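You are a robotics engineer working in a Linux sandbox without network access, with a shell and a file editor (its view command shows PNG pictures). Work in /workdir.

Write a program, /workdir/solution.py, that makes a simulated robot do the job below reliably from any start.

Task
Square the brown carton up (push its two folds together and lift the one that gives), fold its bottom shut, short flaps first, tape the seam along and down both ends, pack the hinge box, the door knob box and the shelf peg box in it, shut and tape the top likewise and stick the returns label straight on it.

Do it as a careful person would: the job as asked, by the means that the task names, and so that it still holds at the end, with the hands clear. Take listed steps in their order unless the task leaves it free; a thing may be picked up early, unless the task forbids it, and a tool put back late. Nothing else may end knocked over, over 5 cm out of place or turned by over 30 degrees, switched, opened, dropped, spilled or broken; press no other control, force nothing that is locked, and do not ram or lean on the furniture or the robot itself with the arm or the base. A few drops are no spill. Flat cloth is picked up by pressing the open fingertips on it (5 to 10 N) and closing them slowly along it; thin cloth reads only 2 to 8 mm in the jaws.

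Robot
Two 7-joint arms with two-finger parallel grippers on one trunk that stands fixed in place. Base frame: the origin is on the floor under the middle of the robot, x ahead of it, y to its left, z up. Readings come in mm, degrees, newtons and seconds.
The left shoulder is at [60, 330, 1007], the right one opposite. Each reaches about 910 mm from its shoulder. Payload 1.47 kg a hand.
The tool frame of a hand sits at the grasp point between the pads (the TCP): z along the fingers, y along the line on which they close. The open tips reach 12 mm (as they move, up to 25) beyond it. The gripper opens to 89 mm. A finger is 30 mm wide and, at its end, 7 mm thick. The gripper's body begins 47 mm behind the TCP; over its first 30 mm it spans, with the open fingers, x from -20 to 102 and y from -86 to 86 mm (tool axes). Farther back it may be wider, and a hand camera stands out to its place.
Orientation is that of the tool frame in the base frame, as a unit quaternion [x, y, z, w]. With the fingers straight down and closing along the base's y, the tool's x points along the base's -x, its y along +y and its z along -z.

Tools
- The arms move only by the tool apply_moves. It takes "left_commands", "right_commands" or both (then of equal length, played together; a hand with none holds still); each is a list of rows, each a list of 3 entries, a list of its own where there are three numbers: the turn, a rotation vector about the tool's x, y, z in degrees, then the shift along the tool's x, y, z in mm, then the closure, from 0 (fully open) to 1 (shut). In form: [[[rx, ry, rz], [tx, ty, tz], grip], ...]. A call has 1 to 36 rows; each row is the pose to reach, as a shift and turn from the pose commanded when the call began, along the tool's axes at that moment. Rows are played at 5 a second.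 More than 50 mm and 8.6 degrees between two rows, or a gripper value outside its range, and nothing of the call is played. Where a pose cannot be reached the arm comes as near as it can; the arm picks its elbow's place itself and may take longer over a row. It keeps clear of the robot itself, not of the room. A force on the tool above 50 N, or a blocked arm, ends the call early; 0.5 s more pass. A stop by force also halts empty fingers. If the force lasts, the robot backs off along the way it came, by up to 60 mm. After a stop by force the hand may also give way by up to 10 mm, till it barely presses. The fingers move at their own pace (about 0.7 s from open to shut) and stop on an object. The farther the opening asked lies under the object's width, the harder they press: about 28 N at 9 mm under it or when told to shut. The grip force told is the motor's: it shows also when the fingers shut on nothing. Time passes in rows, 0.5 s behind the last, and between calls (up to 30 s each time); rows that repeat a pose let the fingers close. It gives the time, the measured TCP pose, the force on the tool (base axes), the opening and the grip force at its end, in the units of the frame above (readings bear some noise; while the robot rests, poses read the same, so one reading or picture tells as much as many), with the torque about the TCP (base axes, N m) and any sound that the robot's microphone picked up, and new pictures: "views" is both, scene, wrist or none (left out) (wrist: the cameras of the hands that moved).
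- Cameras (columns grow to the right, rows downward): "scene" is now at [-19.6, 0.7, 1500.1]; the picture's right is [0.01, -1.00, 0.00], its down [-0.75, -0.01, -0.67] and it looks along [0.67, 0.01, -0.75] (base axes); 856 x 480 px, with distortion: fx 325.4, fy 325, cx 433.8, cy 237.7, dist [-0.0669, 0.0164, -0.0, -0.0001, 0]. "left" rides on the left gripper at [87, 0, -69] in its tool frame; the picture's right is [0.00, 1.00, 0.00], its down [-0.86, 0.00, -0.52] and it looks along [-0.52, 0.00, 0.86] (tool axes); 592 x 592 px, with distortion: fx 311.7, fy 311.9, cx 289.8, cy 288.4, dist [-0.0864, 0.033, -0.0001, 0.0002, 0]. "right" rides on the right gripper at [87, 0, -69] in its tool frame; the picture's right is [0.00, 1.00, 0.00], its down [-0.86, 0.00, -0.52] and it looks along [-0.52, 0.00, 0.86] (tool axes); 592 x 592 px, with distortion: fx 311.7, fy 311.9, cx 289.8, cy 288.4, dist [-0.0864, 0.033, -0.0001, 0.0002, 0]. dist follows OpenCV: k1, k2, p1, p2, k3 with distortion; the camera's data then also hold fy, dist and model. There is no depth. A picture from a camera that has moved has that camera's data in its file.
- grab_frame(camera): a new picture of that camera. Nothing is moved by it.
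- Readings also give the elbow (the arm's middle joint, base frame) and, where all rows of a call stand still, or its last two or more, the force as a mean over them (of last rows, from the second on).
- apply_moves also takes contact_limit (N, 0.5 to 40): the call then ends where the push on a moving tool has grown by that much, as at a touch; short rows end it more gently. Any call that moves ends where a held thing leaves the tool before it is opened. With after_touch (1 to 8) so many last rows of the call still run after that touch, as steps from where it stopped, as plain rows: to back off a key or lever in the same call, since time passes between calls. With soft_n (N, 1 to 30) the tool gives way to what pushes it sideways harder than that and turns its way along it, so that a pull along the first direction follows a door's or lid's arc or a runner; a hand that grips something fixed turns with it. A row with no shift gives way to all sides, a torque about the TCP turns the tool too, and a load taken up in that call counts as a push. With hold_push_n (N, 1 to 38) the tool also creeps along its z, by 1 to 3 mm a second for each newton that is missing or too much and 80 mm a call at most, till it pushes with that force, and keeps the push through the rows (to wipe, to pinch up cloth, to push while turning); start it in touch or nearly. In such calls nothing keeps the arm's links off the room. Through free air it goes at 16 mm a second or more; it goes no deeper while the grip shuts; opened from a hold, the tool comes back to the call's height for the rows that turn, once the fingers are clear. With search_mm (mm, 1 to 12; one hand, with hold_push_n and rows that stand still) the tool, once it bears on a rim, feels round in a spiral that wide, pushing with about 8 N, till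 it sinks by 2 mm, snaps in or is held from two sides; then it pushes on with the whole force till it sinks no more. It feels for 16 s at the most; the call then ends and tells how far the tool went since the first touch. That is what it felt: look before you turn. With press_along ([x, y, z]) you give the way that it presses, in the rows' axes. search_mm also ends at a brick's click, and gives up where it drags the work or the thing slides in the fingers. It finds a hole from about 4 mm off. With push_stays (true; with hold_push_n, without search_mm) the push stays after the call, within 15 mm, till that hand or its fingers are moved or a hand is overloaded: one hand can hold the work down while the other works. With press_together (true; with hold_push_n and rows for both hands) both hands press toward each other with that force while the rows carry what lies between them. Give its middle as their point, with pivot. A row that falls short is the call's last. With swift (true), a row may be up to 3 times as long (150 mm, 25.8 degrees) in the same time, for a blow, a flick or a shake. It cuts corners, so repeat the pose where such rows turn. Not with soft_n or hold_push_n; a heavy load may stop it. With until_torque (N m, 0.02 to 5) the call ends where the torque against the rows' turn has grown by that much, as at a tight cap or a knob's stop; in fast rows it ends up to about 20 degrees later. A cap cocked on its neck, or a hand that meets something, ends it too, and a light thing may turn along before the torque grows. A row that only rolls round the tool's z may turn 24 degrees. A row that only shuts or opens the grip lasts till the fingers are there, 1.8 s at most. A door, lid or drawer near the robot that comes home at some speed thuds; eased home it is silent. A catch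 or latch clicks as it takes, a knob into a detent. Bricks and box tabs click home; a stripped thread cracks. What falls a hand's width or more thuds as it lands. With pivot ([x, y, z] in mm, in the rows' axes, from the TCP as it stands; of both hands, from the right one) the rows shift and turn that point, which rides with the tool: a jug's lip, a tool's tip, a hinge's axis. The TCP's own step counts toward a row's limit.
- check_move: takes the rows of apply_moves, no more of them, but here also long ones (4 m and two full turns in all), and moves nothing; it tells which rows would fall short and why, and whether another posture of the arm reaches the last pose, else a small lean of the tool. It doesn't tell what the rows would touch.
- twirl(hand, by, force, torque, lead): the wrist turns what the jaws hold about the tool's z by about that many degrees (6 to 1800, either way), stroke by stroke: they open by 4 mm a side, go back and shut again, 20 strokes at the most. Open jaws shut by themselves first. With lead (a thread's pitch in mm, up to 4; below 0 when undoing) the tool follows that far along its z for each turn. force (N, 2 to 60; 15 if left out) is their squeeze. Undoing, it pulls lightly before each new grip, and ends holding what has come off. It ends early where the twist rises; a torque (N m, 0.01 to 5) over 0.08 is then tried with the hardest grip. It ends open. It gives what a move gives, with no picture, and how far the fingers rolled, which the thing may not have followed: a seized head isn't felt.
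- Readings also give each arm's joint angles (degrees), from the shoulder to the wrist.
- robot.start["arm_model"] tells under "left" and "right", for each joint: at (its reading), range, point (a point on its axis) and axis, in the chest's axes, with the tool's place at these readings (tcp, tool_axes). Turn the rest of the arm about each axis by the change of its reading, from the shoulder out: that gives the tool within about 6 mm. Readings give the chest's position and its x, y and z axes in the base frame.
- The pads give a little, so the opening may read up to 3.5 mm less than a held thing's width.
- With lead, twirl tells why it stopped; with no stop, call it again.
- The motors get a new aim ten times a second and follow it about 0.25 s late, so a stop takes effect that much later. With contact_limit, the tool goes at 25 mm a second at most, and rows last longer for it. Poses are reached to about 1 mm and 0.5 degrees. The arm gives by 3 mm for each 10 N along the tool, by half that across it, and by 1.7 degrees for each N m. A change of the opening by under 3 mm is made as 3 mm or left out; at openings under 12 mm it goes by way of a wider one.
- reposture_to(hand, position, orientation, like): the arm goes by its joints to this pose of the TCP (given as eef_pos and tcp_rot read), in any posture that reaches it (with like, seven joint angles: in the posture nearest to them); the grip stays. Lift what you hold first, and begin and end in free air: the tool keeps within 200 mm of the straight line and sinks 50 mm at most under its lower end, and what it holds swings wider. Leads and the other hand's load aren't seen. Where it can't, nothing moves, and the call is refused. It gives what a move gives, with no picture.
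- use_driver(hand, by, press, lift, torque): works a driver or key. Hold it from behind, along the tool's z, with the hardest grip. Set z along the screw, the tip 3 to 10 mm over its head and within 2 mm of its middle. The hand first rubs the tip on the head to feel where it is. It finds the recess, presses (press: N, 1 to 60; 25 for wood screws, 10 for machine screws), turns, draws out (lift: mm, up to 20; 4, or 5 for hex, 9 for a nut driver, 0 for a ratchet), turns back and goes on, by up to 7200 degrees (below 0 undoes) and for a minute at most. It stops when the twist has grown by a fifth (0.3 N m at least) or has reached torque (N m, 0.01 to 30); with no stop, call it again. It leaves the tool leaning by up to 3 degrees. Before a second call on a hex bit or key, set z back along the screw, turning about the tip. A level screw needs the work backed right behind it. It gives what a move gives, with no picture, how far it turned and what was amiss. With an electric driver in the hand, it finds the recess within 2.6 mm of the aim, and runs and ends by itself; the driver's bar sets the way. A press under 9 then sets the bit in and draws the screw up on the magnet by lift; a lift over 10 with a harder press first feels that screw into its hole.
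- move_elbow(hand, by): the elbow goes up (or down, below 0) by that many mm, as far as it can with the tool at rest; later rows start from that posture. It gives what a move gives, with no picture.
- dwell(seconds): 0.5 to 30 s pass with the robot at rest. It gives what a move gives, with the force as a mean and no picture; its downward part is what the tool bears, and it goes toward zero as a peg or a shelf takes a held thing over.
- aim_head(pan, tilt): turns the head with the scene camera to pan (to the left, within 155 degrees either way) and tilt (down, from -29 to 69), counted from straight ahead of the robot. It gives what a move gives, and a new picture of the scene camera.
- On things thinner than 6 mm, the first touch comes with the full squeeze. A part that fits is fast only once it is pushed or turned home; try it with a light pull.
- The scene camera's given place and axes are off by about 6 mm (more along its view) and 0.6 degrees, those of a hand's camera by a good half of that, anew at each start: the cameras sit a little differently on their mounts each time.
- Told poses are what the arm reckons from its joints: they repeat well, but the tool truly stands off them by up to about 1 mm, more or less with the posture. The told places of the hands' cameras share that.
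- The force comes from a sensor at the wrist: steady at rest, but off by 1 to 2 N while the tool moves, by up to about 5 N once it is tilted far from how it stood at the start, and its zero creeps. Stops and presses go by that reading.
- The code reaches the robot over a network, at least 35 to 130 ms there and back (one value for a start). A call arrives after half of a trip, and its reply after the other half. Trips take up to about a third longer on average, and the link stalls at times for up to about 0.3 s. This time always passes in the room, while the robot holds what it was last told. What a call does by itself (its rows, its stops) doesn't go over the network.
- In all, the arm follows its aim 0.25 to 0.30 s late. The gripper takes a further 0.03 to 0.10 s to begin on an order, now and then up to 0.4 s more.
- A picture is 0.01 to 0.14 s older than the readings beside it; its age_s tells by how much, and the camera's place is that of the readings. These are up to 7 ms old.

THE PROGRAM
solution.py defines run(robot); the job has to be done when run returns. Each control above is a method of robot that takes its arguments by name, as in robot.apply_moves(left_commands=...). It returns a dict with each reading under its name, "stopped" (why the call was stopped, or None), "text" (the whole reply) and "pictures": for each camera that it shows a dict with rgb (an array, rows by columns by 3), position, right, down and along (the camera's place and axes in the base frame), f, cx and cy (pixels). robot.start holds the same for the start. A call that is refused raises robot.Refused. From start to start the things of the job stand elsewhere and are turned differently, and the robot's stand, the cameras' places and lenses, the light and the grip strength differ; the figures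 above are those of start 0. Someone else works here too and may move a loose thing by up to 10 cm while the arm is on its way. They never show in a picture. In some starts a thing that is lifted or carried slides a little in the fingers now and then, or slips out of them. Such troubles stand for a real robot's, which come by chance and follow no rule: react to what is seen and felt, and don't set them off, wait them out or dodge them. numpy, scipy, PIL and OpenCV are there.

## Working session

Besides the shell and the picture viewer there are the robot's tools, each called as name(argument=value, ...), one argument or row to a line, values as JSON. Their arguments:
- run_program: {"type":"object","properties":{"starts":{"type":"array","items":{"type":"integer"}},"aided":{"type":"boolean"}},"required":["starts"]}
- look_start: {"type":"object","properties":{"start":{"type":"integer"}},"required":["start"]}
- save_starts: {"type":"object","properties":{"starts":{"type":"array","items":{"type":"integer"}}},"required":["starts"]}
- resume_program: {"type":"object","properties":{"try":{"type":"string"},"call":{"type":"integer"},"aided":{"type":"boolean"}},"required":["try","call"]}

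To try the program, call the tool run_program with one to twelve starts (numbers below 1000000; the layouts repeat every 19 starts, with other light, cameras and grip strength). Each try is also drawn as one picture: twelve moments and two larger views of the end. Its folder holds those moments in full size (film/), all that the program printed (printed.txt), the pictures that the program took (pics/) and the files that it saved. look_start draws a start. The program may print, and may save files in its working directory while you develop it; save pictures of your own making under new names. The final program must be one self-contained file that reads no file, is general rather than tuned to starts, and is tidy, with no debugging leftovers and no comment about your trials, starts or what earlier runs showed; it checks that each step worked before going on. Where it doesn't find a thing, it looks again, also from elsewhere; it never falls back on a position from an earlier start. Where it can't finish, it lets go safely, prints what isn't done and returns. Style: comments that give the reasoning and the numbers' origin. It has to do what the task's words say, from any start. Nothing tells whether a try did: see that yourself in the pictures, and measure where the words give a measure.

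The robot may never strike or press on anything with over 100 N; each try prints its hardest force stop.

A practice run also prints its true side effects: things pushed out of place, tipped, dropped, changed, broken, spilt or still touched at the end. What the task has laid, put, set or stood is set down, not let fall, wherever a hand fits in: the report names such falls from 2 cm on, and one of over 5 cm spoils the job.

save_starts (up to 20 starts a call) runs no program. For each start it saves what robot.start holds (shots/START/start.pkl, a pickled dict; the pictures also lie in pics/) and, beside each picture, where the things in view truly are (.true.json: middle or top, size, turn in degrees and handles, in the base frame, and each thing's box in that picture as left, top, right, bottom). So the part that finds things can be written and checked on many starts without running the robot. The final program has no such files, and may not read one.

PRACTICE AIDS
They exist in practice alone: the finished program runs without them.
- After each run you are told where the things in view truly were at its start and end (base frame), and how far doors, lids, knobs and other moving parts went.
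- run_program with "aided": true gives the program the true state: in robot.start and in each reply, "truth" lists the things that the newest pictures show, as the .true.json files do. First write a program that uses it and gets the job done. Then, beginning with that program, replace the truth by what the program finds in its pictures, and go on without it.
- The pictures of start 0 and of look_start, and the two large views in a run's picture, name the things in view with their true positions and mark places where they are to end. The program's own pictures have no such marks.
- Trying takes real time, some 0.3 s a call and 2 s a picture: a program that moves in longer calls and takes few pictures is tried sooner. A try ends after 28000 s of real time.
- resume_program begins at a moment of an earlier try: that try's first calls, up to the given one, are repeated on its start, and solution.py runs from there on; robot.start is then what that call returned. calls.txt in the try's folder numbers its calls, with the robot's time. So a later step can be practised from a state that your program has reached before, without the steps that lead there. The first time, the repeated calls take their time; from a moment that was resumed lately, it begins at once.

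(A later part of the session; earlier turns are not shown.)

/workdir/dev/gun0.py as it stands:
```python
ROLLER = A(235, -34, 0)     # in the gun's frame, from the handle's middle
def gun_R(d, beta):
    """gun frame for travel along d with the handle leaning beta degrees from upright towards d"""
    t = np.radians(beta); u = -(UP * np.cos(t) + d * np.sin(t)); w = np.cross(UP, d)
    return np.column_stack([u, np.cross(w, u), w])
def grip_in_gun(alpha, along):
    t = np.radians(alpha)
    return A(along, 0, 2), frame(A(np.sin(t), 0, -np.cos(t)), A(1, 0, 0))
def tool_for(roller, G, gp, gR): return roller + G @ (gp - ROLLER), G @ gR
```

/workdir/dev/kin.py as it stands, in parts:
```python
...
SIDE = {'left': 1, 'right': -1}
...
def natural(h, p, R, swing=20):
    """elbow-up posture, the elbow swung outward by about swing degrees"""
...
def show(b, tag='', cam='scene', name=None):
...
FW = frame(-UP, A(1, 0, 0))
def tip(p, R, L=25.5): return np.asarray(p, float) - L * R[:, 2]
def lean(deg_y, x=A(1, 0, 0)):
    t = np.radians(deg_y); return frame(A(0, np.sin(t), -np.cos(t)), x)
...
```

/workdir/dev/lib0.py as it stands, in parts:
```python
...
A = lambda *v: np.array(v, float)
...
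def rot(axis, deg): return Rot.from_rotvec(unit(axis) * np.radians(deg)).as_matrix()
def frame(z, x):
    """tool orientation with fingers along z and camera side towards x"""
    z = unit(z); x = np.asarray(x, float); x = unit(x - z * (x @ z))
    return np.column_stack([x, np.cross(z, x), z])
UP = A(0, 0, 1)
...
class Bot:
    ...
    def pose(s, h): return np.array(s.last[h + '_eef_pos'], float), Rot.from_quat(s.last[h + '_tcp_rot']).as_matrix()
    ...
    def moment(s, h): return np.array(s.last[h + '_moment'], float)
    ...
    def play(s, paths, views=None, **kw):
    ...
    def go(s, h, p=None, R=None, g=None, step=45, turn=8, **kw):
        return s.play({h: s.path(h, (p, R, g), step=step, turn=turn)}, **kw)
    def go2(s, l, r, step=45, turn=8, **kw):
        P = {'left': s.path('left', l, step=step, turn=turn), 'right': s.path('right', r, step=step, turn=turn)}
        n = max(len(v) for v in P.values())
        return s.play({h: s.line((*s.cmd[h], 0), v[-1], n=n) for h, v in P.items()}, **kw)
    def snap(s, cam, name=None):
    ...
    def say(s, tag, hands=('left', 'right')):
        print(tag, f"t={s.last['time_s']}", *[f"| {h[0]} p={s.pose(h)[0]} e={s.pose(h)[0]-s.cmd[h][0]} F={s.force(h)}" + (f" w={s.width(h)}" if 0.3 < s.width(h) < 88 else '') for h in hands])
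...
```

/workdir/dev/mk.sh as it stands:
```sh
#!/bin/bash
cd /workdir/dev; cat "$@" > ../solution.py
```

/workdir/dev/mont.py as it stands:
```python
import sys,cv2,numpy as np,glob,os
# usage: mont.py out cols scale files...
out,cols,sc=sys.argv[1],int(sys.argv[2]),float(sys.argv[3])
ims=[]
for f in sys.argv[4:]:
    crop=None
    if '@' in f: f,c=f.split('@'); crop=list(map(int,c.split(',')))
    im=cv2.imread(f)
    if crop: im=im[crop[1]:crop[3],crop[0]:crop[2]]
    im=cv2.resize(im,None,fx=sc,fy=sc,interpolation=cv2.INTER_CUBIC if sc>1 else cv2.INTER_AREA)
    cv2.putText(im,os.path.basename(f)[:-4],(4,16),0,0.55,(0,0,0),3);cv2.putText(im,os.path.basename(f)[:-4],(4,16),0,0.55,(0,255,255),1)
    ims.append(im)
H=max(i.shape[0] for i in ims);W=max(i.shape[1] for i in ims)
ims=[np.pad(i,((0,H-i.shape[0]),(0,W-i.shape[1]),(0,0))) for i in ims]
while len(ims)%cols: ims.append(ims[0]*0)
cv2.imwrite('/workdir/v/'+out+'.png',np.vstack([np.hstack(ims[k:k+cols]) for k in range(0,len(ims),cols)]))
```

View /workdir/v/a.png

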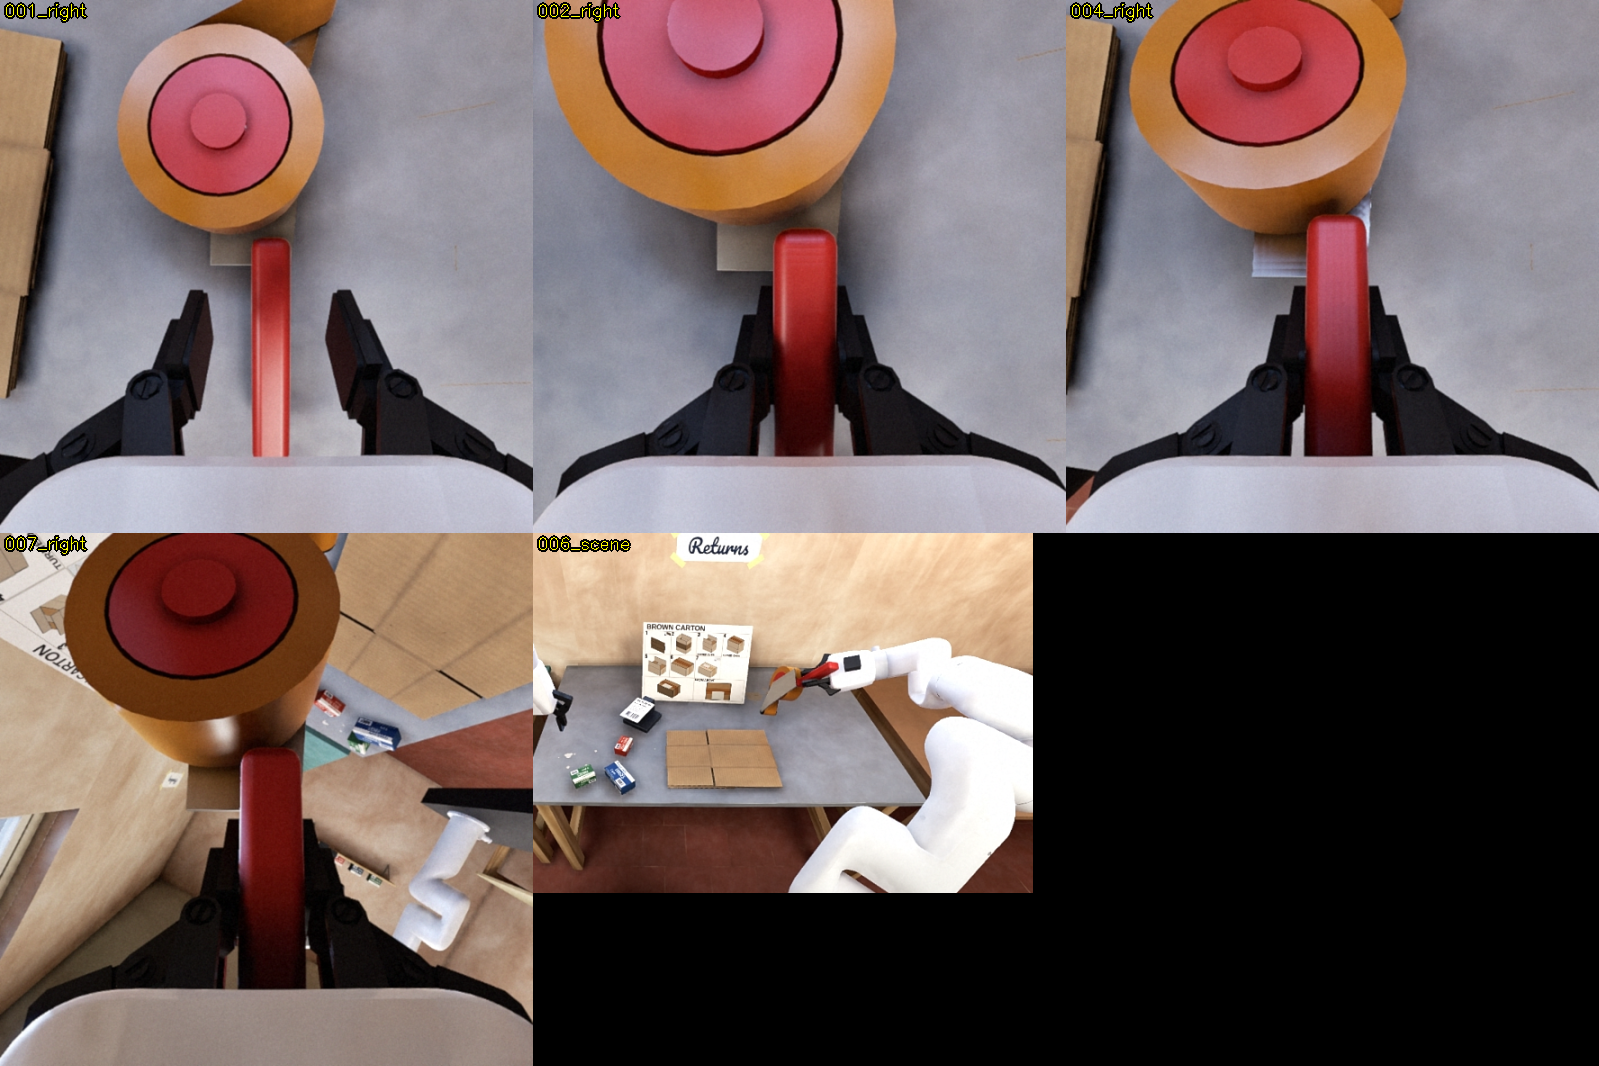

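```bash
cd /workdir/dev && cat >> gun0.py <<'EOF'
def gt(b): 
    print('      ', [(t['centre'], t['yaw'], t['tilt'], t['handles']) for t in b.truth if 'gun' in t['name']])
EOF
cat > e4.py <<'EOF'
def run(robot):
    b = Bot(robot)
    d = A(-1, 0, 0); p2 = b.cmd['right'][0]
    b.repost('left', A(620, -200, 790), frame(A(0.25, -0.9, -0.2), UP)); b.snap('left')
    b.go('right', p2 - A(0, 0, 40), step=3, contact_limit=3); b.say('touch', ['right'])
    b.go('right', b.cmd['right'][0] - A(0, 0, 4)); b.say('press', ['right']); print(b.moment('right').round(2).tolist()); b.snap('left')
    for k in range(5):
        b.go('right', b.cmd['right'][0] + d * (10 if k < 2 else 40), step=5); b.say('run', ['right']); print(b.moment('right').round(2).tolist()); b.snap('left'); gt(b)
EOF
./mk.sh lib0.py kin.py gun0.py e4.py; tail -3 ../runs/014_start0/calls.txt
```

```text
13 25.3 s apply_moves
14 26.9 s dwell
15 27.0 s grab_frame
```

resume_program(
  try="014_start0",
  call=15,
  aided=true,
)

```text
start 0: the program ran to its end; ended at 43 s after 15 calls; force stops 1, the hardest at 103 N; side effects: returns gun is still touched; picture: runs/015_start0/film.png
truly, at the start (base frame, mm): brown carton middle [629.0, -155.0, 722.0], turned -90.0 degrees; hinge box middle [530.0, 106.0, 738.0], turned -142.0 degrees; brown carton inside top [584.0, -155.0, 798.0], turned -90.0 degrees; door knob box middle [532.0, 223.0, 739.0], turned 119.0 degrees; shelf peg box middle [667.0, 103.0, 735.0], turned 161.0 degrees; returns label middle [791.0, 58.0, 795.0], turned -121.0 degrees; brown carton back bottom flap middle [539.0, -305.0, 731.0], turned to 0.0 degrees (shut 90.0, open 0.0); brown carton front bottom flap middle [540.0, -155.0, 722.0], turned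 to 0.0 degrees (shut 90.0, open 0.0); brown carton left bottom flap middle [544.0, -120.0, 728.0], turned to 0.0 degrees (shut 90.0, open 0.0); brown carton back wall middle [628.0, -305.0, 731.0], turned to 178.0 degrees (shut 90.0, open 0.0); brown carton left wall middle [629.0, -120.0, 728.0], turned to 2.0 degrees (shut 90.0, open 0.0)
truly, at the end (base frame, mm): brown carton middle [629.0, -155.0, 722.0], turned -90.0 degrees; hinge box middle [530.0, 106.0, 738.0], turned -142.0 degrees; door knob box middle [532.0, 223.0, 739.0], turned 119.0 degrees; returns label middle [791.0, 58.0, 795.0], turned -121.0 degrees; red tape gun middle [593.0, -460.0, 879.0], turned 1.0 degrees; brown carton front bottom flap middle [540.0, -155.0, 722.0], turned to 0.0 degrees (shut 90.0, open 0.0); brown carton left bottom flap middle [544.0, -120.0, 728.0], turned to 0.0 degrees (shut 90.0, open 0.0); brown carton back bottom flap middle [539.0, -305.0, 731.0], turned to 0.0 degrees (shut 90.0, open 0.0); brown carton right bottom flap middle [543.0, -340.0, 724.0], turned to -0.0 degrees (shut 90.0, open 0.0); brown carton left wall middle [629.0, -120.0, 728.0], turned to 2.0 degrees (shut 90.0, open 0.0); brown carton back wall middle [628.0, -305.0, 731.0], turned to 178.0 degrees (shut 90.0, open 0.0); brown carton right wall middle [628.0, -340.0, 724.0], turned to 2.0 degrees (shut 90.0, open 0.0); brown carton left top flap middle [714.0, -120.0, 728.0], turned to 0.0 degrees (shut 90.0, open 0.0); brown carton back top flap middle [717.0, -305.0, 731.0], turned to 0.0 degrees (shut 90.0, open 0.0); brown carton right top flap middle [713.0, -340.0, 724.0], turned to -0.0 degrees (shut 90.0, open 0.0); label feeder middle [813.0, 45.0, 757.0], turned -121.0 degrees
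truly, parts that move: brown carton back bottom flap turns from 90 (shut) to 0 (open) degrees: 0 at the start, 0 to 0 on the way, 0 at the end; brown carton front bottom flap turns from 90 (shut) to 0 (open) degrees: 0 at the start, 0 to 0 on the way, 0 at the end; brown carton left bottom flap turns from 90 (shut) to 0 (open) degrees: 0 at the start, 0 to 0 on the way, 0 at the end; brown carton back wall turns from 90 (shut) to 0 (open) degrees: 178 at the start, 178 to 178 on the way, 178 at the end; brown carton left wall turns from 90 (shut) to 0 (open) degrees: 2 at the start, 2 to 2 on the way, 2 at the end; brown carton back top flap turns from 90 (shut) to 0 (open) degrees: 0 at the start, 0 to 0 on the way, 0 at the end; brown carton front top flap turns from 90 (shut) to 0 (open) degrees: 0 at the start, 0 to 0 on the way, 0 at the end; brown carton left top flap turns from 90 (shut) to 0 (open) degrees: 0 at the start, 0 to 0 on the way, 0 at the end
```

```bash
/workdir/dev/L 250; cd /workdir; cd $(ls -d runs/* | tail -1); c=@100,0,450,300; python3 ../../dev/mont.py a 3 1.4 002_left.png$c 005_left.png$c 007_left.png$c
```

```text
runs/015_start0
STOPPED stopped (left hand): the force on the tool passed its limit at 103 N (the readings are from after the stop); the commanded pose is now the measured one
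STOP stopped in row 12 (right hand): the force on the tool changed by as much as was asked; the
touch t=32.5 | r p=[ 688.9 -459.6  923.1] e=[0. 0. 0.] F=[-0.1  0.2 -1.7] w=21.9
press t=33.4 | r p=[ 689.2 -459.4  922.2] e=[0.3 0.2 3.1] F=[-0.6  0.3  2.7] w=21.9
[-0.06, -0.14, 0.0]
run t=34.6 | r p=[ 679.6 -459.7  921.5] e=[ 0.7 -0.1  2.4] F=[0.8 0.2 2.9] w=21.9
[-0.07, -0.37, 0.02]
       [([725.0, -459.0, 879.0], 1.0, 90, [[661.0, -460.0, 950.0]])]
run t=35.8 | r p=[ 669.1 -459.9  921.5] e=[ 0.2 -0.3  2.4] F=[0.9 0.3 3.4] w=21.9
[-0.08, -0.38, 0.03]
       [([714.0, -460.0, 879.0], 0.0, 90, [[651.0, -460.0, 950.0]])]
run t=38.2 | r p=[ 628.8 -460.   921.2] e=[-0.1 -0.4  2.1] F=[0.9 0.5 2.9] w=21.9
[-0.07, -0.39, 0.04]
       [([674.0, -460.0, 879.0], 0.0, 90, [[610.0, -460.0, 950.0]])]
run t=40.5 | r p=[ 588.9 -460.   921.3] e=[ 0.  -0.4  2.2] F=[ 0.5 -0.1  2.9] w=21.9
[-0.03, -0.44, -0.02]
       [([634.0, -460.0, 879.0], 1.0, 90, [[570.0, -460.0, 950.0]])]
run t=42.9 | r p=[ 548.2 -460.2  920.9] e=[-0.7 -0.6  1.8] F=[0.9 0.5 3.4] w=21.9
[-0.07, -0.43, 0.03]
       [([593.0, -460.0, 879.0], 1.0, 90, [[529.0, -460.0, 950.0]])]
```

View /workdir/v/a.png

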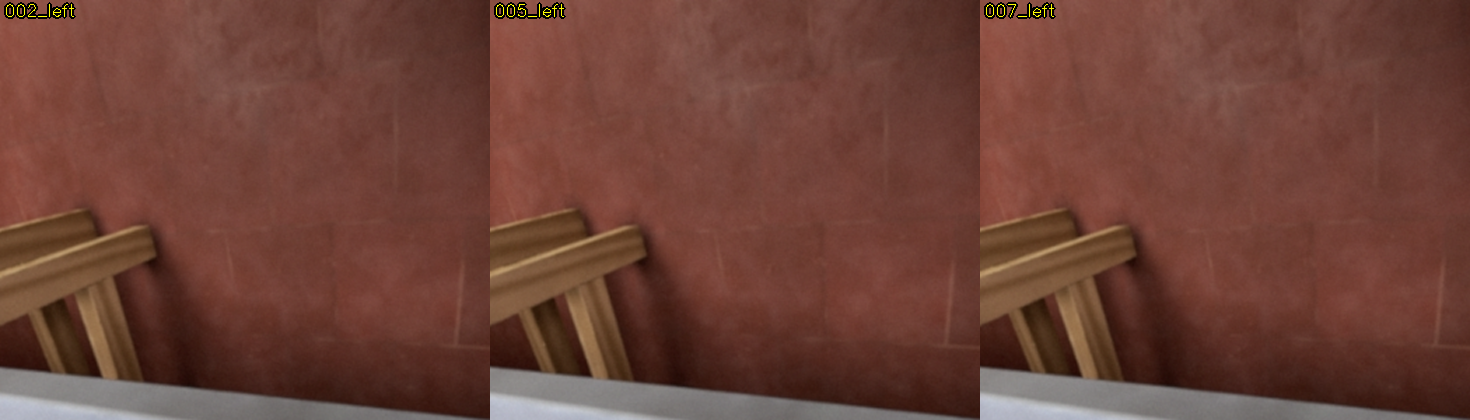

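```bash
cd /workdir; cd $(ls -d runs/* | tail -1); ls film; python3 -c "
import cv2
im=cv2.imread('film.png');cv2.imwrite('/workdir/v/a.png',im[600:])"
```

```text
00_0s.png
01_5s.png
02_5s.png
03_12s.png
04_19s.png
05_24s.png
06_24s.png
07_29s.png
08_35s.png
09_41s.png
10_41s.png
11_43s.png
```

View /workdir/v/a.png

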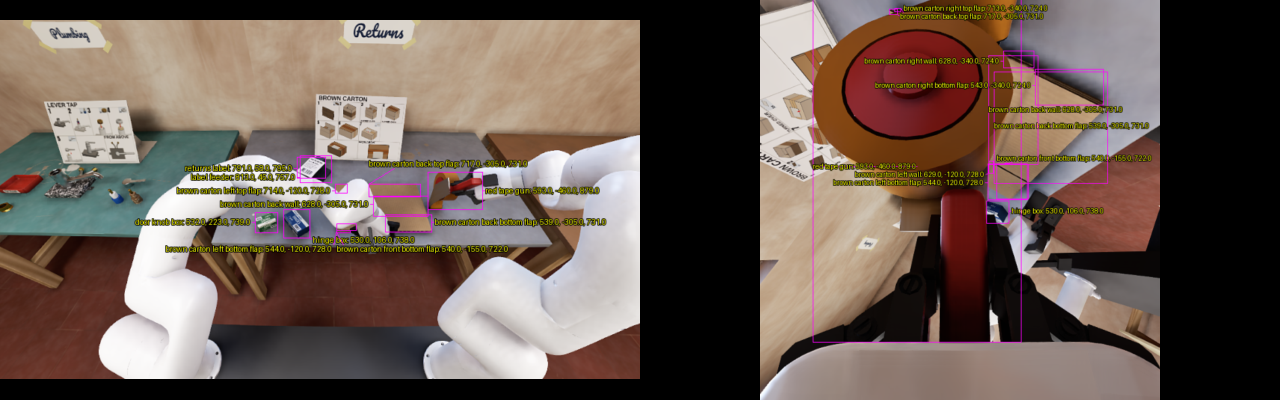

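```bash
cd /workdir/dev && cat > e4.py <<'EOF'
def run(robot):
    b = Bot(robot)
    d = A(-1, 0, 0); p2 = b.cmd['right'][0] + A(-20, 130, 10)
    b.go('left', g=1)
    RL = frame(A(0, -0.75, -0.66), UP)
    b.repost('left', A(560, 0, 1000), frame(A(0, -0.5, -0.86), A(1, 0, 0)))
    b.go('left', A(640, -150, 900), RL); print(b.q('left')); b.go('left', A(640, -200, 790)); b.go('left', A(640, -200, 740), step=4, contact_limit=5); b.go('left', b.cmd['left'][0] - A(0, 0, 4)); b.say('hold')
    b.go('right', p2)
    b.go('right', p2 - A(0, 0, 40), step=3, contact_limit=3); b.say('touch', ['right'])
    b.go('right', b.cmd['right'][0] - A(0, 0, 4)); b.say('press', ['right']); print(b.moment('right').round(2).tolist()); b.snap('left')
    for k in range(5):
        b.go('right', b.cmd['right'][0] + d * (10 if k < 2 else 40), step=5); b.say('run', ['right']); print(b.moment('right').round(2).tolist()); b.snap('left'); gt(b)
    b.snap('scene')
EOF
./mk.sh lib0.py kin.py gun0.py e4.py
```

```text
(no output)
```

resume_program(
  try="014_start0",
  call=15,
  aided=true,
)

```text
start 0: the program ran to its end; ended at 57 s after 21 calls; force stops 0; side effects: returns back is still touched; returns gun is still touched; picture: runs/016_start0/film.png
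truly, at the start (base frame, mm): brown carton middle [629.0, -155.0, 722.0], turned -90.0 degrees; hinge box middle [530.0, 106.0, 738.0], turned -142.0 degrees; brown carton inside top [584.0, -155.0, 798.0], turned -90.0 degrees; door knob box middle [532.0, 223.0, 739.0], turned 119.0 degrees; shelf peg box middle [667.0, 103.0, 735.0], turned 161.0 degrees; returns label middle [791.0, 58.0, 795.0], turned -121.0 degrees; brown carton back bottom flap middle [539.0, -305.0, 731.0], turned to 0.0 degrees (shut 90.0, open 0.0); brown carton front bottom flap middle [540.0, -155.0, 722.0], turned to 0.0 degrees (shut 90.0, open 0.0); brown carton left bottom flap middle [544.0, -120.0, 728.0], turned to 0.0 degrees (shut 90.0, open 0.0); brown carton back wall middle [628.0, -305.0, 731.0], turned to 178.0 degrees (shut 90.0, open 0.0); brown carton left wall middle [629.0, -120.0, 728.0], turned to 2.0 degrees (shut 90.0, open 0.0)
truly, at the end (base frame, mm): hinge box middle [530.0, 106.0, 738.0], turned -142.0 degrees; brown carton inside top [585.0, -158.0, 802.0], turned -90.0 degrees; door knob box middle [532.0, 223.0, 739.0], turned 119.0 degrees; shelf peg box middle [667.0, 103.0, 735.0], turned 161.0 degrees; returns label middle [791.0, 58.0, 795.0], turned -121.0 degrees; brown carton left wall middle [629.0, -121.0, 733.0], turned to 2.0 degrees (shut 90.0, open 0.0); red tape gun middle [573.0, -330.0, 890.0], turned 1.0 degrees; brown carton front top flap middle [718.0, -156.0, 726.0], turned to 0.0 degrees (shut 90.0, open 0.0); brown carton back wall middle [629.0, -306.0, 729.0], turned to 178.0 degrees (shut 90.0, open 0.0); brown carton left top flap middle [714.0, -121.0, 733.0], turned to 0.0 degrees (shut 90.0, open 0.0); brown carton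 front bottom flap middle [540.0, -155.0, 726.0], turned to 0.0 degrees (shut 90.0, open 0.0); brown carton left bottom flap middle [544.0, -120.0, 733.0], turned to 0.0 degrees (shut 90.0, open 0.0); brown carton back top flap middle [718.0, -306.0, 729.0], turned to 0.4 degrees (shut 90.0, open 0.0); brown carton back bottom flap middle [540.0, -305.0, 729.0], turned to 0.0 degrees (shut 90.0, open 0.0); label feeder middle [813.0, 45.0, 757.0], turned -121.0 degrees; carton leaflet middle [1021.0, -165.0, 853.0], turned -93.0 degrees
truly, parts that move: brown carton back bottom flap turns from 90 (shut) to 0 (open) degrees: 0 at the start, 0 to 0 on the way, 0 at the end; brown carton front bottom flap turns from 90 (shut) to 0 (open) degrees: 0 at the start, 0 to 0 on the way, 0 at the end; brown carton left bottom flap turns from 90 (shut) to 0 (open) degrees: 0 at the start, 0 to 0 on the way, 0 at the end; brown carton back wall turns from 90 (shut) to 0 (open) degrees: 178 at the start, 178 to 178 on the way, 178 at the end; brown carton left wall turns from 90 (shut) to 0 (open) degrees: 2 at the start, 2 to 2 on the way, 2 at the end; brown carton right top flap turns from 90 (shut) to 0 (open) degrees: -0 at the start, -0 to -0 on the way, 0 at the end; brown carton right wall turns from 90 (shut) to 0 (open) degrees: 2 at the start, 2 to 2 on the way, 2 at the end; brown carton back top flap turns from 90 (shut) to 0 (open) degrees: 0 at the start, 0 to 0.5 on the way, 0.4 at the end
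```

```bash
/workdir/dev/L 250; cd /workdir; cd $(ls -d runs/* | tail -1); c=@0,0,592,350; python3 ../../dev/mont.py a 2 1.2 001_left.png$c 004_left.png$c 006_left.png$c 007_scene.png@350,100,750,350
```

```text
runs/016_start0
[  2.9  55.3  44.5  76.1  14.   35.  -75.5]
STOP stopped in row 11 (left hand): the force on the tool changed by as much as was asked; the 
hold t=41.5 | l p=[ 640.9 -199.5  759.6] e=[-0.2  0.1  3.9] F=[-1.2  2.3  5.1] | r p=[ 688.7 -459.3  949.7] e=[-0.4  0.1  0. ] F=[-0.3  0.3 -3.9] w=21.9
STOP stopped in row 11 (right hand): the force on the tool changed by as much as was asked; the
touch t=46.4 | r p=[ 669.3 -330.4  935. ] e=[0. 0. 0.] F=[-0.2  0.  -1.9] w=21.9
press t=47.2 | r p=[ 668.9 -330.7  932.6] e=[-0.4 -0.3  1.6] F=[0.4 0.2 1. ] w=21.9
[-0.02, -0.11, -0.01]
run t=48.4 | r p=[ 659.5 -331.2  932.1] e=[ 0.2 -0.8  1.1] F=[ 0.8 -0.2  1.8] w=21.9
[0.06, -0.32, -0.02]
       [([704.0, -331.0, 890.0], 1.0, 90, [[641.0, -332.0, 961.0]])]
run t=49.6 | r p=[ 649.1 -330.8  932.1] e=[-0.2 -0.4  1.1] F=[0.4 0.  2.1] w=21.9
[0.07, -0.36, -0.05]
       [([694.0, -330.0, 890.0], 1.0, 90, [[631.0, -331.0, 961.0]])]
run t=52.0 | r p=[ 609.4 -331.1  932.3] e=[ 0.1 -0.7  1.3] F=[0.4 0.1 2.5] w=21.9
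[0.05, -0.33, -0.05]
       [([654.0, -331.0, 890.0], 1.0, 90, [[591.0, -332.0, 961.0]])]
run t=54.4 | r p=[ 569.6 -331.2  932.2] e=[ 0.3 -0.8  1.2] F=[ 0.2 -0.1  1.9] w=21.9
[0.05, -0.29, -0.04]
       [([614.0, -331.0, 890.0], 1.0, 90, [[551.0, -332.0, 961.0]])]
run t=56.8 | r p=[ 528.8 -330.4  932.4] e=[-0.5  0.   1.4] F=[0.6 0.2 1.4] w=21.9
[0.04, -0.2, 0.0]
       [([573.0, -330.0, 890.0], 1.0, 90, [[511.0, -331.0, 961.0]])]
```

View /workdir/v/a.png

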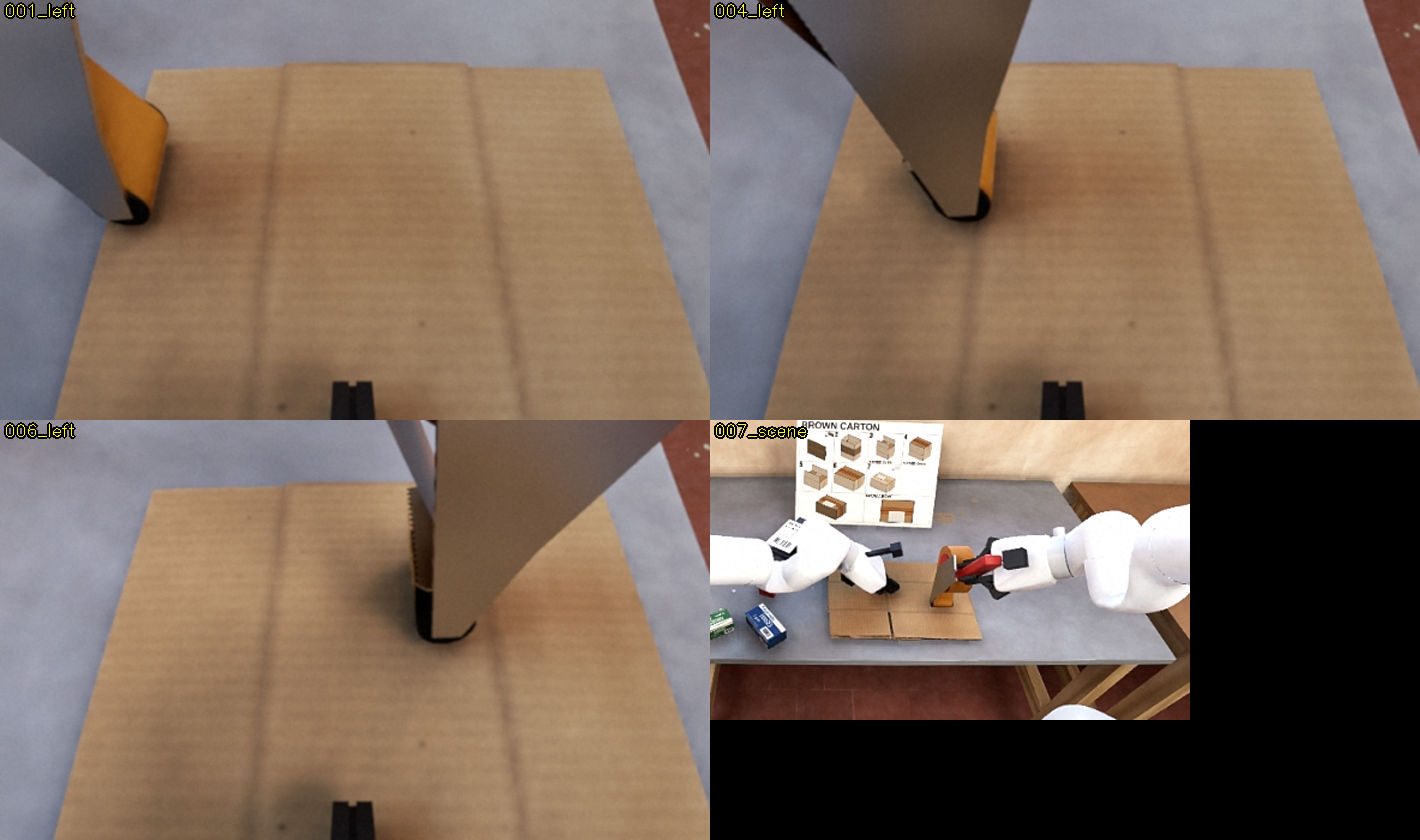

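```bash
cd /workdir/dev && cat > e5.py <<'EOF'
def run(robot):
    b = Bot(robot)
    XL = A(-1, 0, 0)
    b.go2((A(500, 50, 1000), None, 1), (A(550, -400, 1000), None, 1))
    RR = lean(8); RL = lean(-7, XL)
    b.repost('right', A(600, -450, 950), RR)
    b.go2((tip(A(629, -30, 800), RL), RL), (tip(A(629, -430, 800), RR),)); print(b.q('left'), b.q('right'))
    b.go2((tip(A(629, -30, 730), RL),), (tip(A(629, -430, 730), RR),), step=15)
    for h in SIDE:
        b.go(h, b.cmd[h][0] - A(0, 0, 15), step=1.5, contact_limit=2)
        b.go(h, b.cmd[h][0] + A(0, 0, 0.5 if h == 'left' else 8.5))
    b.go('left', b.cmd['left'][0] + A(0, -7, 0), step=3)
    b.go('right', b.cmd['right'][0] + A(0, 30, 0), step=3, contact_limit=3); b.say('right in')
    tl = b.pose('left')[0] + 25.5 * RL[:, 2]; tr = b.pose('right')[0] + 25.5 * RR[:, 2]
    for th, d, ll, rl, dn in ((2, 8, 7, 8, 0), (3.2, 12, 7, 8, 0), (3.5, 22, 7, 8, 0), (8, 20, 7, 8, 0), (13, 13, 7, 8, 0), (20, 9, 7, 8, 0), (30, 7, 7, 10, 1), (40, 5, 10, 15, 3), (50, 3, 18, 20, 5), (60, 2, 28, 25, 8), (75, 1, 38, 30, 10), (88, 0, 45, 35, 12), (96, 0, 48, 35, 12)):
        t = np.radians(th)
        RL, RR = lean(-ll, XL), lean(rl)
        b.go2((tip(tl + A(0, -d, 7 * np.sin(np.radians(ll)) - .8), RL), RL), (tip(tr + A(0, d + 150 * (1 - np.cos(t)), 150 * np.sin(t) - 5.2) - dn * A(0, -np.cos(t), np.sin(t)), RR), RR), step=3, turn=3)
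        if th in (8, 50, 96): b.say(f'th {th}'); show(b)
    b.go('right', b.cmd['right'][0] + A(0, -90, -25), step=8); b.say('rel'); show(b)
    b.go('right', b.cmd['right'][0] + A(0, -60, 0), step=8); b.say('rel'); show(b)
    b.go2((b.cmd['left'][0] + A(0, 40, 200),), (b.cmd['right'][0] + A(0, -20, 100),))
    robot.dwell(seconds=10); show(b)
EOF
./mk.sh lib0.py kin.py e5.py
```

```text
(no output)
```

run_program(
  starts=[0],
  aided=true,
)

```text
start 0: the program ran to its end; ended at 65 s after 33 calls; force stops 0; side effects: none; picture: runs/017_start0/film.png
truly, at the start (base frame, mm): brown carton middle [629.0, -155.0, 722.0], turned -90.0 degrees; hinge box middle [530.0, 106.0, 738.0], turned -142.0 degrees; brown carton inside top [584.0, -155.0, 798.0], turned -90.0 degrees; door knob box middle [532.0, 223.0, 739.0], turned 119.0 degrees; shelf peg box middle [667.0, 103.0, 735.0], turned 161.0 degrees; returns label middle [791.0, 58.0, 795.0], turned -121.0 degrees; brown carton back bottom flap middle [539.0, -305.0, 731.0], turned to 0.0 degrees (shut 90.0, open 0.0); brown carton front bottom flap middle [540.0, -155.0, 722.0], turned to 0.0 degrees (shut 90.0, open 0.0); brown carton left bottom flap middle [544.0, -120.0, 728.0], turned to 0.0 degrees (shut 90.0, open 0.0); brown carton back wall middle [628.0, -305.0, 731.0], turned to 178.0 degrees (shut 90.0, open 0.0); brown carton left wall middle [629.0, -120.0, 728.0], turned to 2.0 degrees (shut 90.0, open 0.0)
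truly, at the end (base frame, mm): brown carton middle [629.0, -147.0, 722.0], turned -90.0 degrees; hinge box middle [530.0, 106.0, 738.0], turned -142.0 degrees; brown carton inside top [585.0, -146.0, 798.0], turned -90.0 degrees; door knob box middle [532.0, 223.0, 739.0], turned 119.0 degrees; shelf peg box middle [667.0, 103.0, 735.0], turned 161.0 degrees; returns label middle [791.0, 58.0, 795.0], turned -121.0 degrees; brown carton left wall middle [630.0, -94.0, 772.0], turned to 38.5 degrees (shut 90.0, open 0.0); brown carton back wall middle [629.0, -264.0, 819.0], turned to 141.5 degrees (shut 90.0, open 0.0); brown carton right wall middle [629.0, -317.0, 769.0], turned to 38.5 degrees (shut 90.0, open 0.0); brown carton left bottom flap middle [545.0, -94.0, 772.0], turned to 0.0 degrees (shut 90.0, open 0.0); brown carton left top flap middle [715.0, -94.0, 772.0], turned to 0.0 degrees (shut 90.0, open 0.0); brown carton back top flap middle [718.0, -264.0, 819.0], turned to 0.0 degrees (shut 90.0, open 0.0); brown carton back bottom flap middle [540.0, -263.0, 819.0], turned to 0.0 degrees (shut 90.0, open 0.0); brown carton right top flap middle [714.0, -317.0, 769.0], turned to -0.0 degrees (shut 90.0, open 0.0); brown carton right bottom flap middle [544.0, -316.0, 769.0], turned to -0.0 degrees (shut 90.0, open 0.0); red tape gun middle [662.0, -556.0, 749.0], turned 10.0 degrees
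truly, parts that move: brown carton back bottom flap turns from 90 (shut) to 0 (open) degrees: 0 at the start, 0 to 0 on the way, 0 at the end; brown carton front bottom flap turns from 90 (shut) to 0 (open) degrees: 0 at the start, 0 to 0 on the way, 0 at the end; brown carton left bottom flap turns from 90 (shut) to 0 (open) degrees: 0 at the start, 0 to 0 on the way, 0 at the end; brown carton back wall turns from 90 (shut) to 0 (open) degrees: 178 at the start, 84.4 to 178 on the way, 141.5 at the end; brown carton left wall turns from 90 (shut) to 0 (open) degrees: 2 at the start, 2 to 95.6 on the way, 38.5 at the end; brown carton back top flap turns from 90 (shut) to 0 (open) degrees: 0 at the start, 0 to 0 on the way, 0 at the end; brown carton left top flap turns from 90 (shut) to 0 (open) degrees: 0 at the start, 0 to 0 on the way, 0 at the end; brown carton front top flap turns from 90 (shut) to 0 (open) degrees: 0 at the start, 0 to 0.1 on the way, 0.1 at the end
```

```bash
/workdir/dev/L 250 | grep -v STOP; cd /workdir; cd $(ls -d runs/* | tail -1); tail -1 calls.txt
```

```text
runs/017_start0
[  34.6   46.    -6.3   74.6   12.6   56.8 -156.3] [-29.7  32.4  19.8  98.7  -3.1  52.1 -10.8]
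right in t=20.3 | l p=[629.2 -32.1 744.8] e=[ 0.7  2.  -0.3] F=[-0.4  1.3  0.2] | r p=[ 629.2 -419.9  754.5] e=[0. 0. 0.] F=[ 0.1 -0.7  0.1]
th 8 t=25.4 | l p=[635.1 -35.5 745.1] e=[ 5.9 16.6  0.2] F=[-2.7 20.2  6.3] | r p=[ 628.3 -417.1  772.5] e=[ -0.9 -18.7   2.3] F=[  0.2 -18.9   1.2]
     [1] C [633, -152, 722] y-91 t0; th=8.8; b:L0 R-0 F0 B0; t:L0 F0 B0; gun [662, -556, 749] y10 t0
th 50 t=36.2 | l p=[631.  -25.6 744.2] e=[ 1.8  4.7 -0.9] F=[ 0.1  3.3 -0.2] | r p=[ 629.  -369.2  860.9] e=[-0.2 -3.9  1.8] F=[ 0.2 -4.2  2.9]
     [2] C [630, -150, 722] y-90 t0; th=50.3; b:L0 R-0 F0 B0; t:L0 F0 B0
th 96 t=46.3 | l p=[630.  -14.2 740.7] e=[ 0.8  2.1 -0.3] F=[-0.3  1.6 -0.1] | r p=[ 628.1 -267.3  883.1] e=[-1.1 -0.7  0.9] F=[ 0.3 -1.4  0.5]
     [3] C [629, -150, 723] y-90 t0; th=95.6; b:L0 R-0 B0; t:L0 R-0 F0 B0
rel t=49.4 | l p=[630.1 -14.2 741. ] e=[0.9 2.1 0. ] F=[-0.4  1.3  1. ] | r p=[ 628.5 -357.1  857.3] e=[-0.7 -0.5  0.1] F=[ 0.1 -0.5  0.6]
     [4] C [630, -147, 722] y-90 t0; th=57.5; b:L0 R-0 F0 B0; t:L0 F0 B0
rel t=51.8 | l p=[630.  -14.3 740.7] e=[ 0.8  2.  -0.3] F=[-0.6  0.6  0.1] | r p=[ 629.  -416.9  856.7] e=[-0.2 -0.3 -0.5] F=[ 0.1 -0.2 -0.1]
     [5] C [629, -147, 722] y-90 t0; th=38.5; b:L0 R-0 F0 B0; t:L0 F0 B0; gun [662, -556, 749] y10 t0
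     [6] C [629, -147, 722] y-90 t0; th=38.5; b:L0 R-0 F0 B0; t:L0 B0; gun [662, -556, 749] y10 t0
33 64.5 s grab_frame
```

```bash
cd /workdir/dev && cat >> kin.py <<'EOF'
def G(w): return 1 - w / 88.8
def arc(p, R, centre, axis, deg, shift=A(0, 0, 0), n=None, g=1):
    n = n or int(abs(deg) / 5) + 1
    return [(centre + rot(axis, deg * t) @ (p - centre) + shift * t, rot(axis, deg * t) @ R, g) for t in np.arange(1, n + 1) / n]
EOF
cat > e6.py <<'EOF'
def run(robot):
    b = Bot(robot)
    R = frame(A(1, -1, 0), A(-1, -1, 0)); p = A(510, -190, 819)
    print(natural('left', p, R))
    b.go2((A(480, -60, 1000),), (A(500, -450, 1000), FW))
    b.repost('left', p - 60 * R[:, 2] + A(0, 0, 170), R); print(b.q('left'))
    b.go('left', p - 60 * R[:, 2], g=G(30)); b.snap('left'); b.go('left', p, step=15); b.say('at', ['left']); print(b.q('left'))
    b.go('left', g=1); b.go('left'); b.say('pinch', ['left']); show(b)
    way = []
    for a in range(5, 91, 5):
        Q = rot([0, 1, 0], a)
        z = 720 - (Q @ A(244, 0, -99))[2] + 12 * np.sin(np.radians(a)) ** .5
        way.append((A(510 + 140 * a / 90, -190, z), Q @ R, 1))
    b.play({'left': way[:9]}); show(b); print(b.q('left'))
    b.play({'left': way[9:]}); show(b); print(b.q('left'))
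    b.go('left', A(650, -190, 964), step=4); b.say('down', ['left']); show(b)
    RR = frame(A(0, 1, -1), A(0, 1, 1)); pr = A(650 - 104, -222, 964)
    b.go('right', pr + A(0, -60, 80), RR, G(40)); b.snap('right'); b.go('right', pr + A(0, -20, 40)); b.go('right', pr, step=15); print(b.q('right'))
    b.go('right', g=1); b.go('right'); b.say('pinch'); show(b)
    pl = b.cmd['left'][0]
    def shear(th):
        t, t0 = np.radians(th), np.radians(42)
        d = 150 * A(np.sin(t) - np.sin(t0), np.cos(t0) - np.cos(t), 0)
        return (pl + d * A(.3, .5, 0), b.cmd['left'][1], 1), (pr - d * A(.7, .5, 0), RR, 1)
    cur = 42
    for th in (60, 90, 110, 125, 140, 115, 90):
        w = [shear(t) for t in np.linspace(cur, th, 7)[1:]]; cur = th
        b.play({'left': [x[0] for x in w], 'right': [x[1] for x in w]}); b.say(f'th {th}'); show(b)
    b.go('right', g=G(40)); b.go('right'); b.go('right', pr + A(0, -150, 100)); show(b)
EOF
./mk.sh lib0.py kin.py e6.py
```

```text
(no output)
```

resume_program(
  try="017_start0",
  call=31,
  aided=true,
)

```text
start 0: the program crashed; ended at 68 s after 11 calls; force stops 0; side effects: returns back bottom is still touched; picture: runs/018_start0/film.png
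truly, at the start (base frame, mm): brown carton middle [629.0, -155.0, 722.0], turned -90.0 degrees; hinge box middle [530.0, 106.0, 738.0], turned -142.0 degrees; brown carton inside top [584.0, -155.0, 798.0], turned -90.0 degrees; door knob box middle [532.0, 223.0, 739.0], turned 119.0 degrees; shelf peg box middle [667.0, 103.0, 735.0], turned 161.0 degrees; returns label middle [791.0, 58.0, 795.0], turned -121.0 degrees; brown carton back bottom flap middle [539.0, -305.0, 731.0], turned to 0.0 degrees (shut 90.0, open 0.0); brown carton front bottom flap middle [540.0, -155.0, 722.0], turned to 0.0 degrees (shut 90.0, open 0.0); brown carton left bottom flap middle [544.0, -120.0, 728.0], turned to 0.0 degrees (shut 90.0, open 0.0); brown carton back wall middle [628.0, -305.0, 731.0], turned to 178.0 degrees (shut 90.0, open 0.0); brown carton left wall middle [629.0, -120.0, 728.0], turned to 2.0 degrees (shut 90.0, open 0.0)
truly, at the end (base frame, mm): brown carton middle [624.0, -157.0, 747.0], turned -90.0 degrees; hinge box middle [530.0, 106.0, 738.0], turned -142.0 degrees; brown carton inside top [597.0, -157.0, 832.0], turned -90.0 degrees; door knob box middle [532.0, 223.0, 739.0], turned 119.0 degrees; returns label middle [791.0, 58.0, 795.0], turned -121.0 degrees; brown carton back bottom flap middle [562.0, -264.0, 874.0], turned to -1.4 degrees (shut 90.0, open 0.0); brown carton left bottom flap middle [553.0, -100.0, 821.0], turned to 0.0 degrees (shut 90.0, open 0.0); brown carton front bottom flap middle [537.0, -158.0, 767.0], turned to 0.0 degrees (shut 90.0, open 0.0); brown carton back wall middle [648.0, -264.0, 854.0], turned to 135.4 degrees (shut 90.0, open 0.0); brown carton right bottom flap middle [554.0, -322.0, 817.0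], turned to -0.0 degrees (shut 90.0, open 0.0); brown carton left wall middle [636.0, -99.0, 802.0], turned to 44.6 degrees (shut 90.0, open 0.0); brown carton right wall middle [637.0, -322.0, 799.0], turned to 44.6 degrees (shut 90.0, open 0.0); brown carton back top flap middle [735.0, -263.0, 834.0], turned to 0.0 degrees (shut 90.0, open 0.0); brown carton left top flap middle [719.0, -99.0, 784.0], turned to 0.0 degrees (shut 90.0, open 0.0); brown carton front top flap middle [711.0, -156.0, 729.0], turned to 1.5 degrees (shut 90.0, open 0.0); brown carton right top flap middle [719.0, -321.0, 780.0], turned to -0.0 degrees (shut 90.0, open 0.0)
truly, parts that move: brown carton back bottom flap turns from 90 (shut) to 0 (open) degrees: 0 at the start, -1.4 to 0 on the way, -1.4 at the end; brown carton front bottom flap turns from 90 (shut) to 0 (open) degrees: 0 at the start, 0 to 0 on the way, 0 at the end; brown carton left bottom flap turns from 90 (shut) to 0 (open) degrees: 0 at the start, 0 to 0 on the way, 0 at the end; brown carton back wall turns from 90 (shut) to 0 (open) degrees: 178 at the start, 84.4 to 178 on the way, 135.4 at the end; brown carton left wall turns from 90 (shut) to 0 (open) degrees: 2 at the start, 2 to 95.6 on the way, 44.6 at the end; brown carton back top flap turns from 90 (shut) to 0 (open) degrees: 0 at the start, 0 to 0 on the way, 0 at the end; brown carton left top flap turns from 90 (shut) to 0 (open) degrees: 0 at the start, 0 to 0 on the way, 0 at the end; brown carton front top flap turns from 90 (shut) to 0 (open) degrees: 0 at the start, 0 to 1.5 on the way, 1.5 at the end
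Traceback (most recent call last):
  File "solution.py", line 184, in run
    b.play({'left': way[9:]}); show(b); print(b.q('left'))
    ~~~~~~^^^^^^^^^^^^^^^^^^^
  File "solution.py", line 34, in play
    s.last = s.r.apply_moves(**args, **kw)
             ~~~~~~~~~~~~~~~^^^^^^^^^^^^^^
Refused: row 1 steps farther than a row can; nothing moved
```

```bash
/workdir/dev/L 200; cd /workdir; cd $(ls -d runs/* | tail -1); tail -1 calls.txt; c=@300,60,700,330; python3 ../../dev/mont.py a 3 1.2 002_scene.png$c 003_scene.png$c 005_scene.png$c 007_scene.png$c 012_scene.png$c 015_scene.png$c
```

```text
runs/018_start0
(array([  37.4,   71.7,   18.8,   97.9,   -1.5,  -78.2, -107.5]), np.float64(0.0033533991697970965))
[  -7.7   21.4   60.   131.1 -173.7   54.2   67.8]
at t=64.6 | l p=[ 510.5 -189.5  819.1] e=[0.5 0.5 0.1] F=[0.7 1.1 0.2] w=30.0
[  44.1   43.9    6.9  114.3 -175.7   68.3   83.7]
pinch t=66.7 | l p=[ 510.4 -189.5  819.1] e=[0.4 0.5 0.1] F=[0.5 1.2 0.3] w=3.6
     [2] C [629, -147, 722] y-90 t0; th=38.5; b:L0 R-0 F0 B0; t:L0 F0 B0
     [3] C [624, -157, 747] y-90 t13; th=44.6; b:L0 R-0 F0 B-1; t:L0 F2 B0
[  65.6   34.6  -18.2  109.4 -175.    41.9  107.1]
41 68.3 s grab_frame[ WARN:0@0.030] global loadsave.cpp:275 findDecoder imread_('005_scene.png'): can't open/read file: check file path/integrity
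Traceback (most recent call last):
  File "/workdir/runs/018_start0/../../dev/mont.py", line 9, in <module>
    if crop: im=im[crop[1]:crop[3],crop[0]:crop[2]]
                ~~^^^^^^^^^^^^^^^^^^^^^^^^^^^^^^^^^
TypeError: 'NoneType' object is not subscriptable
```

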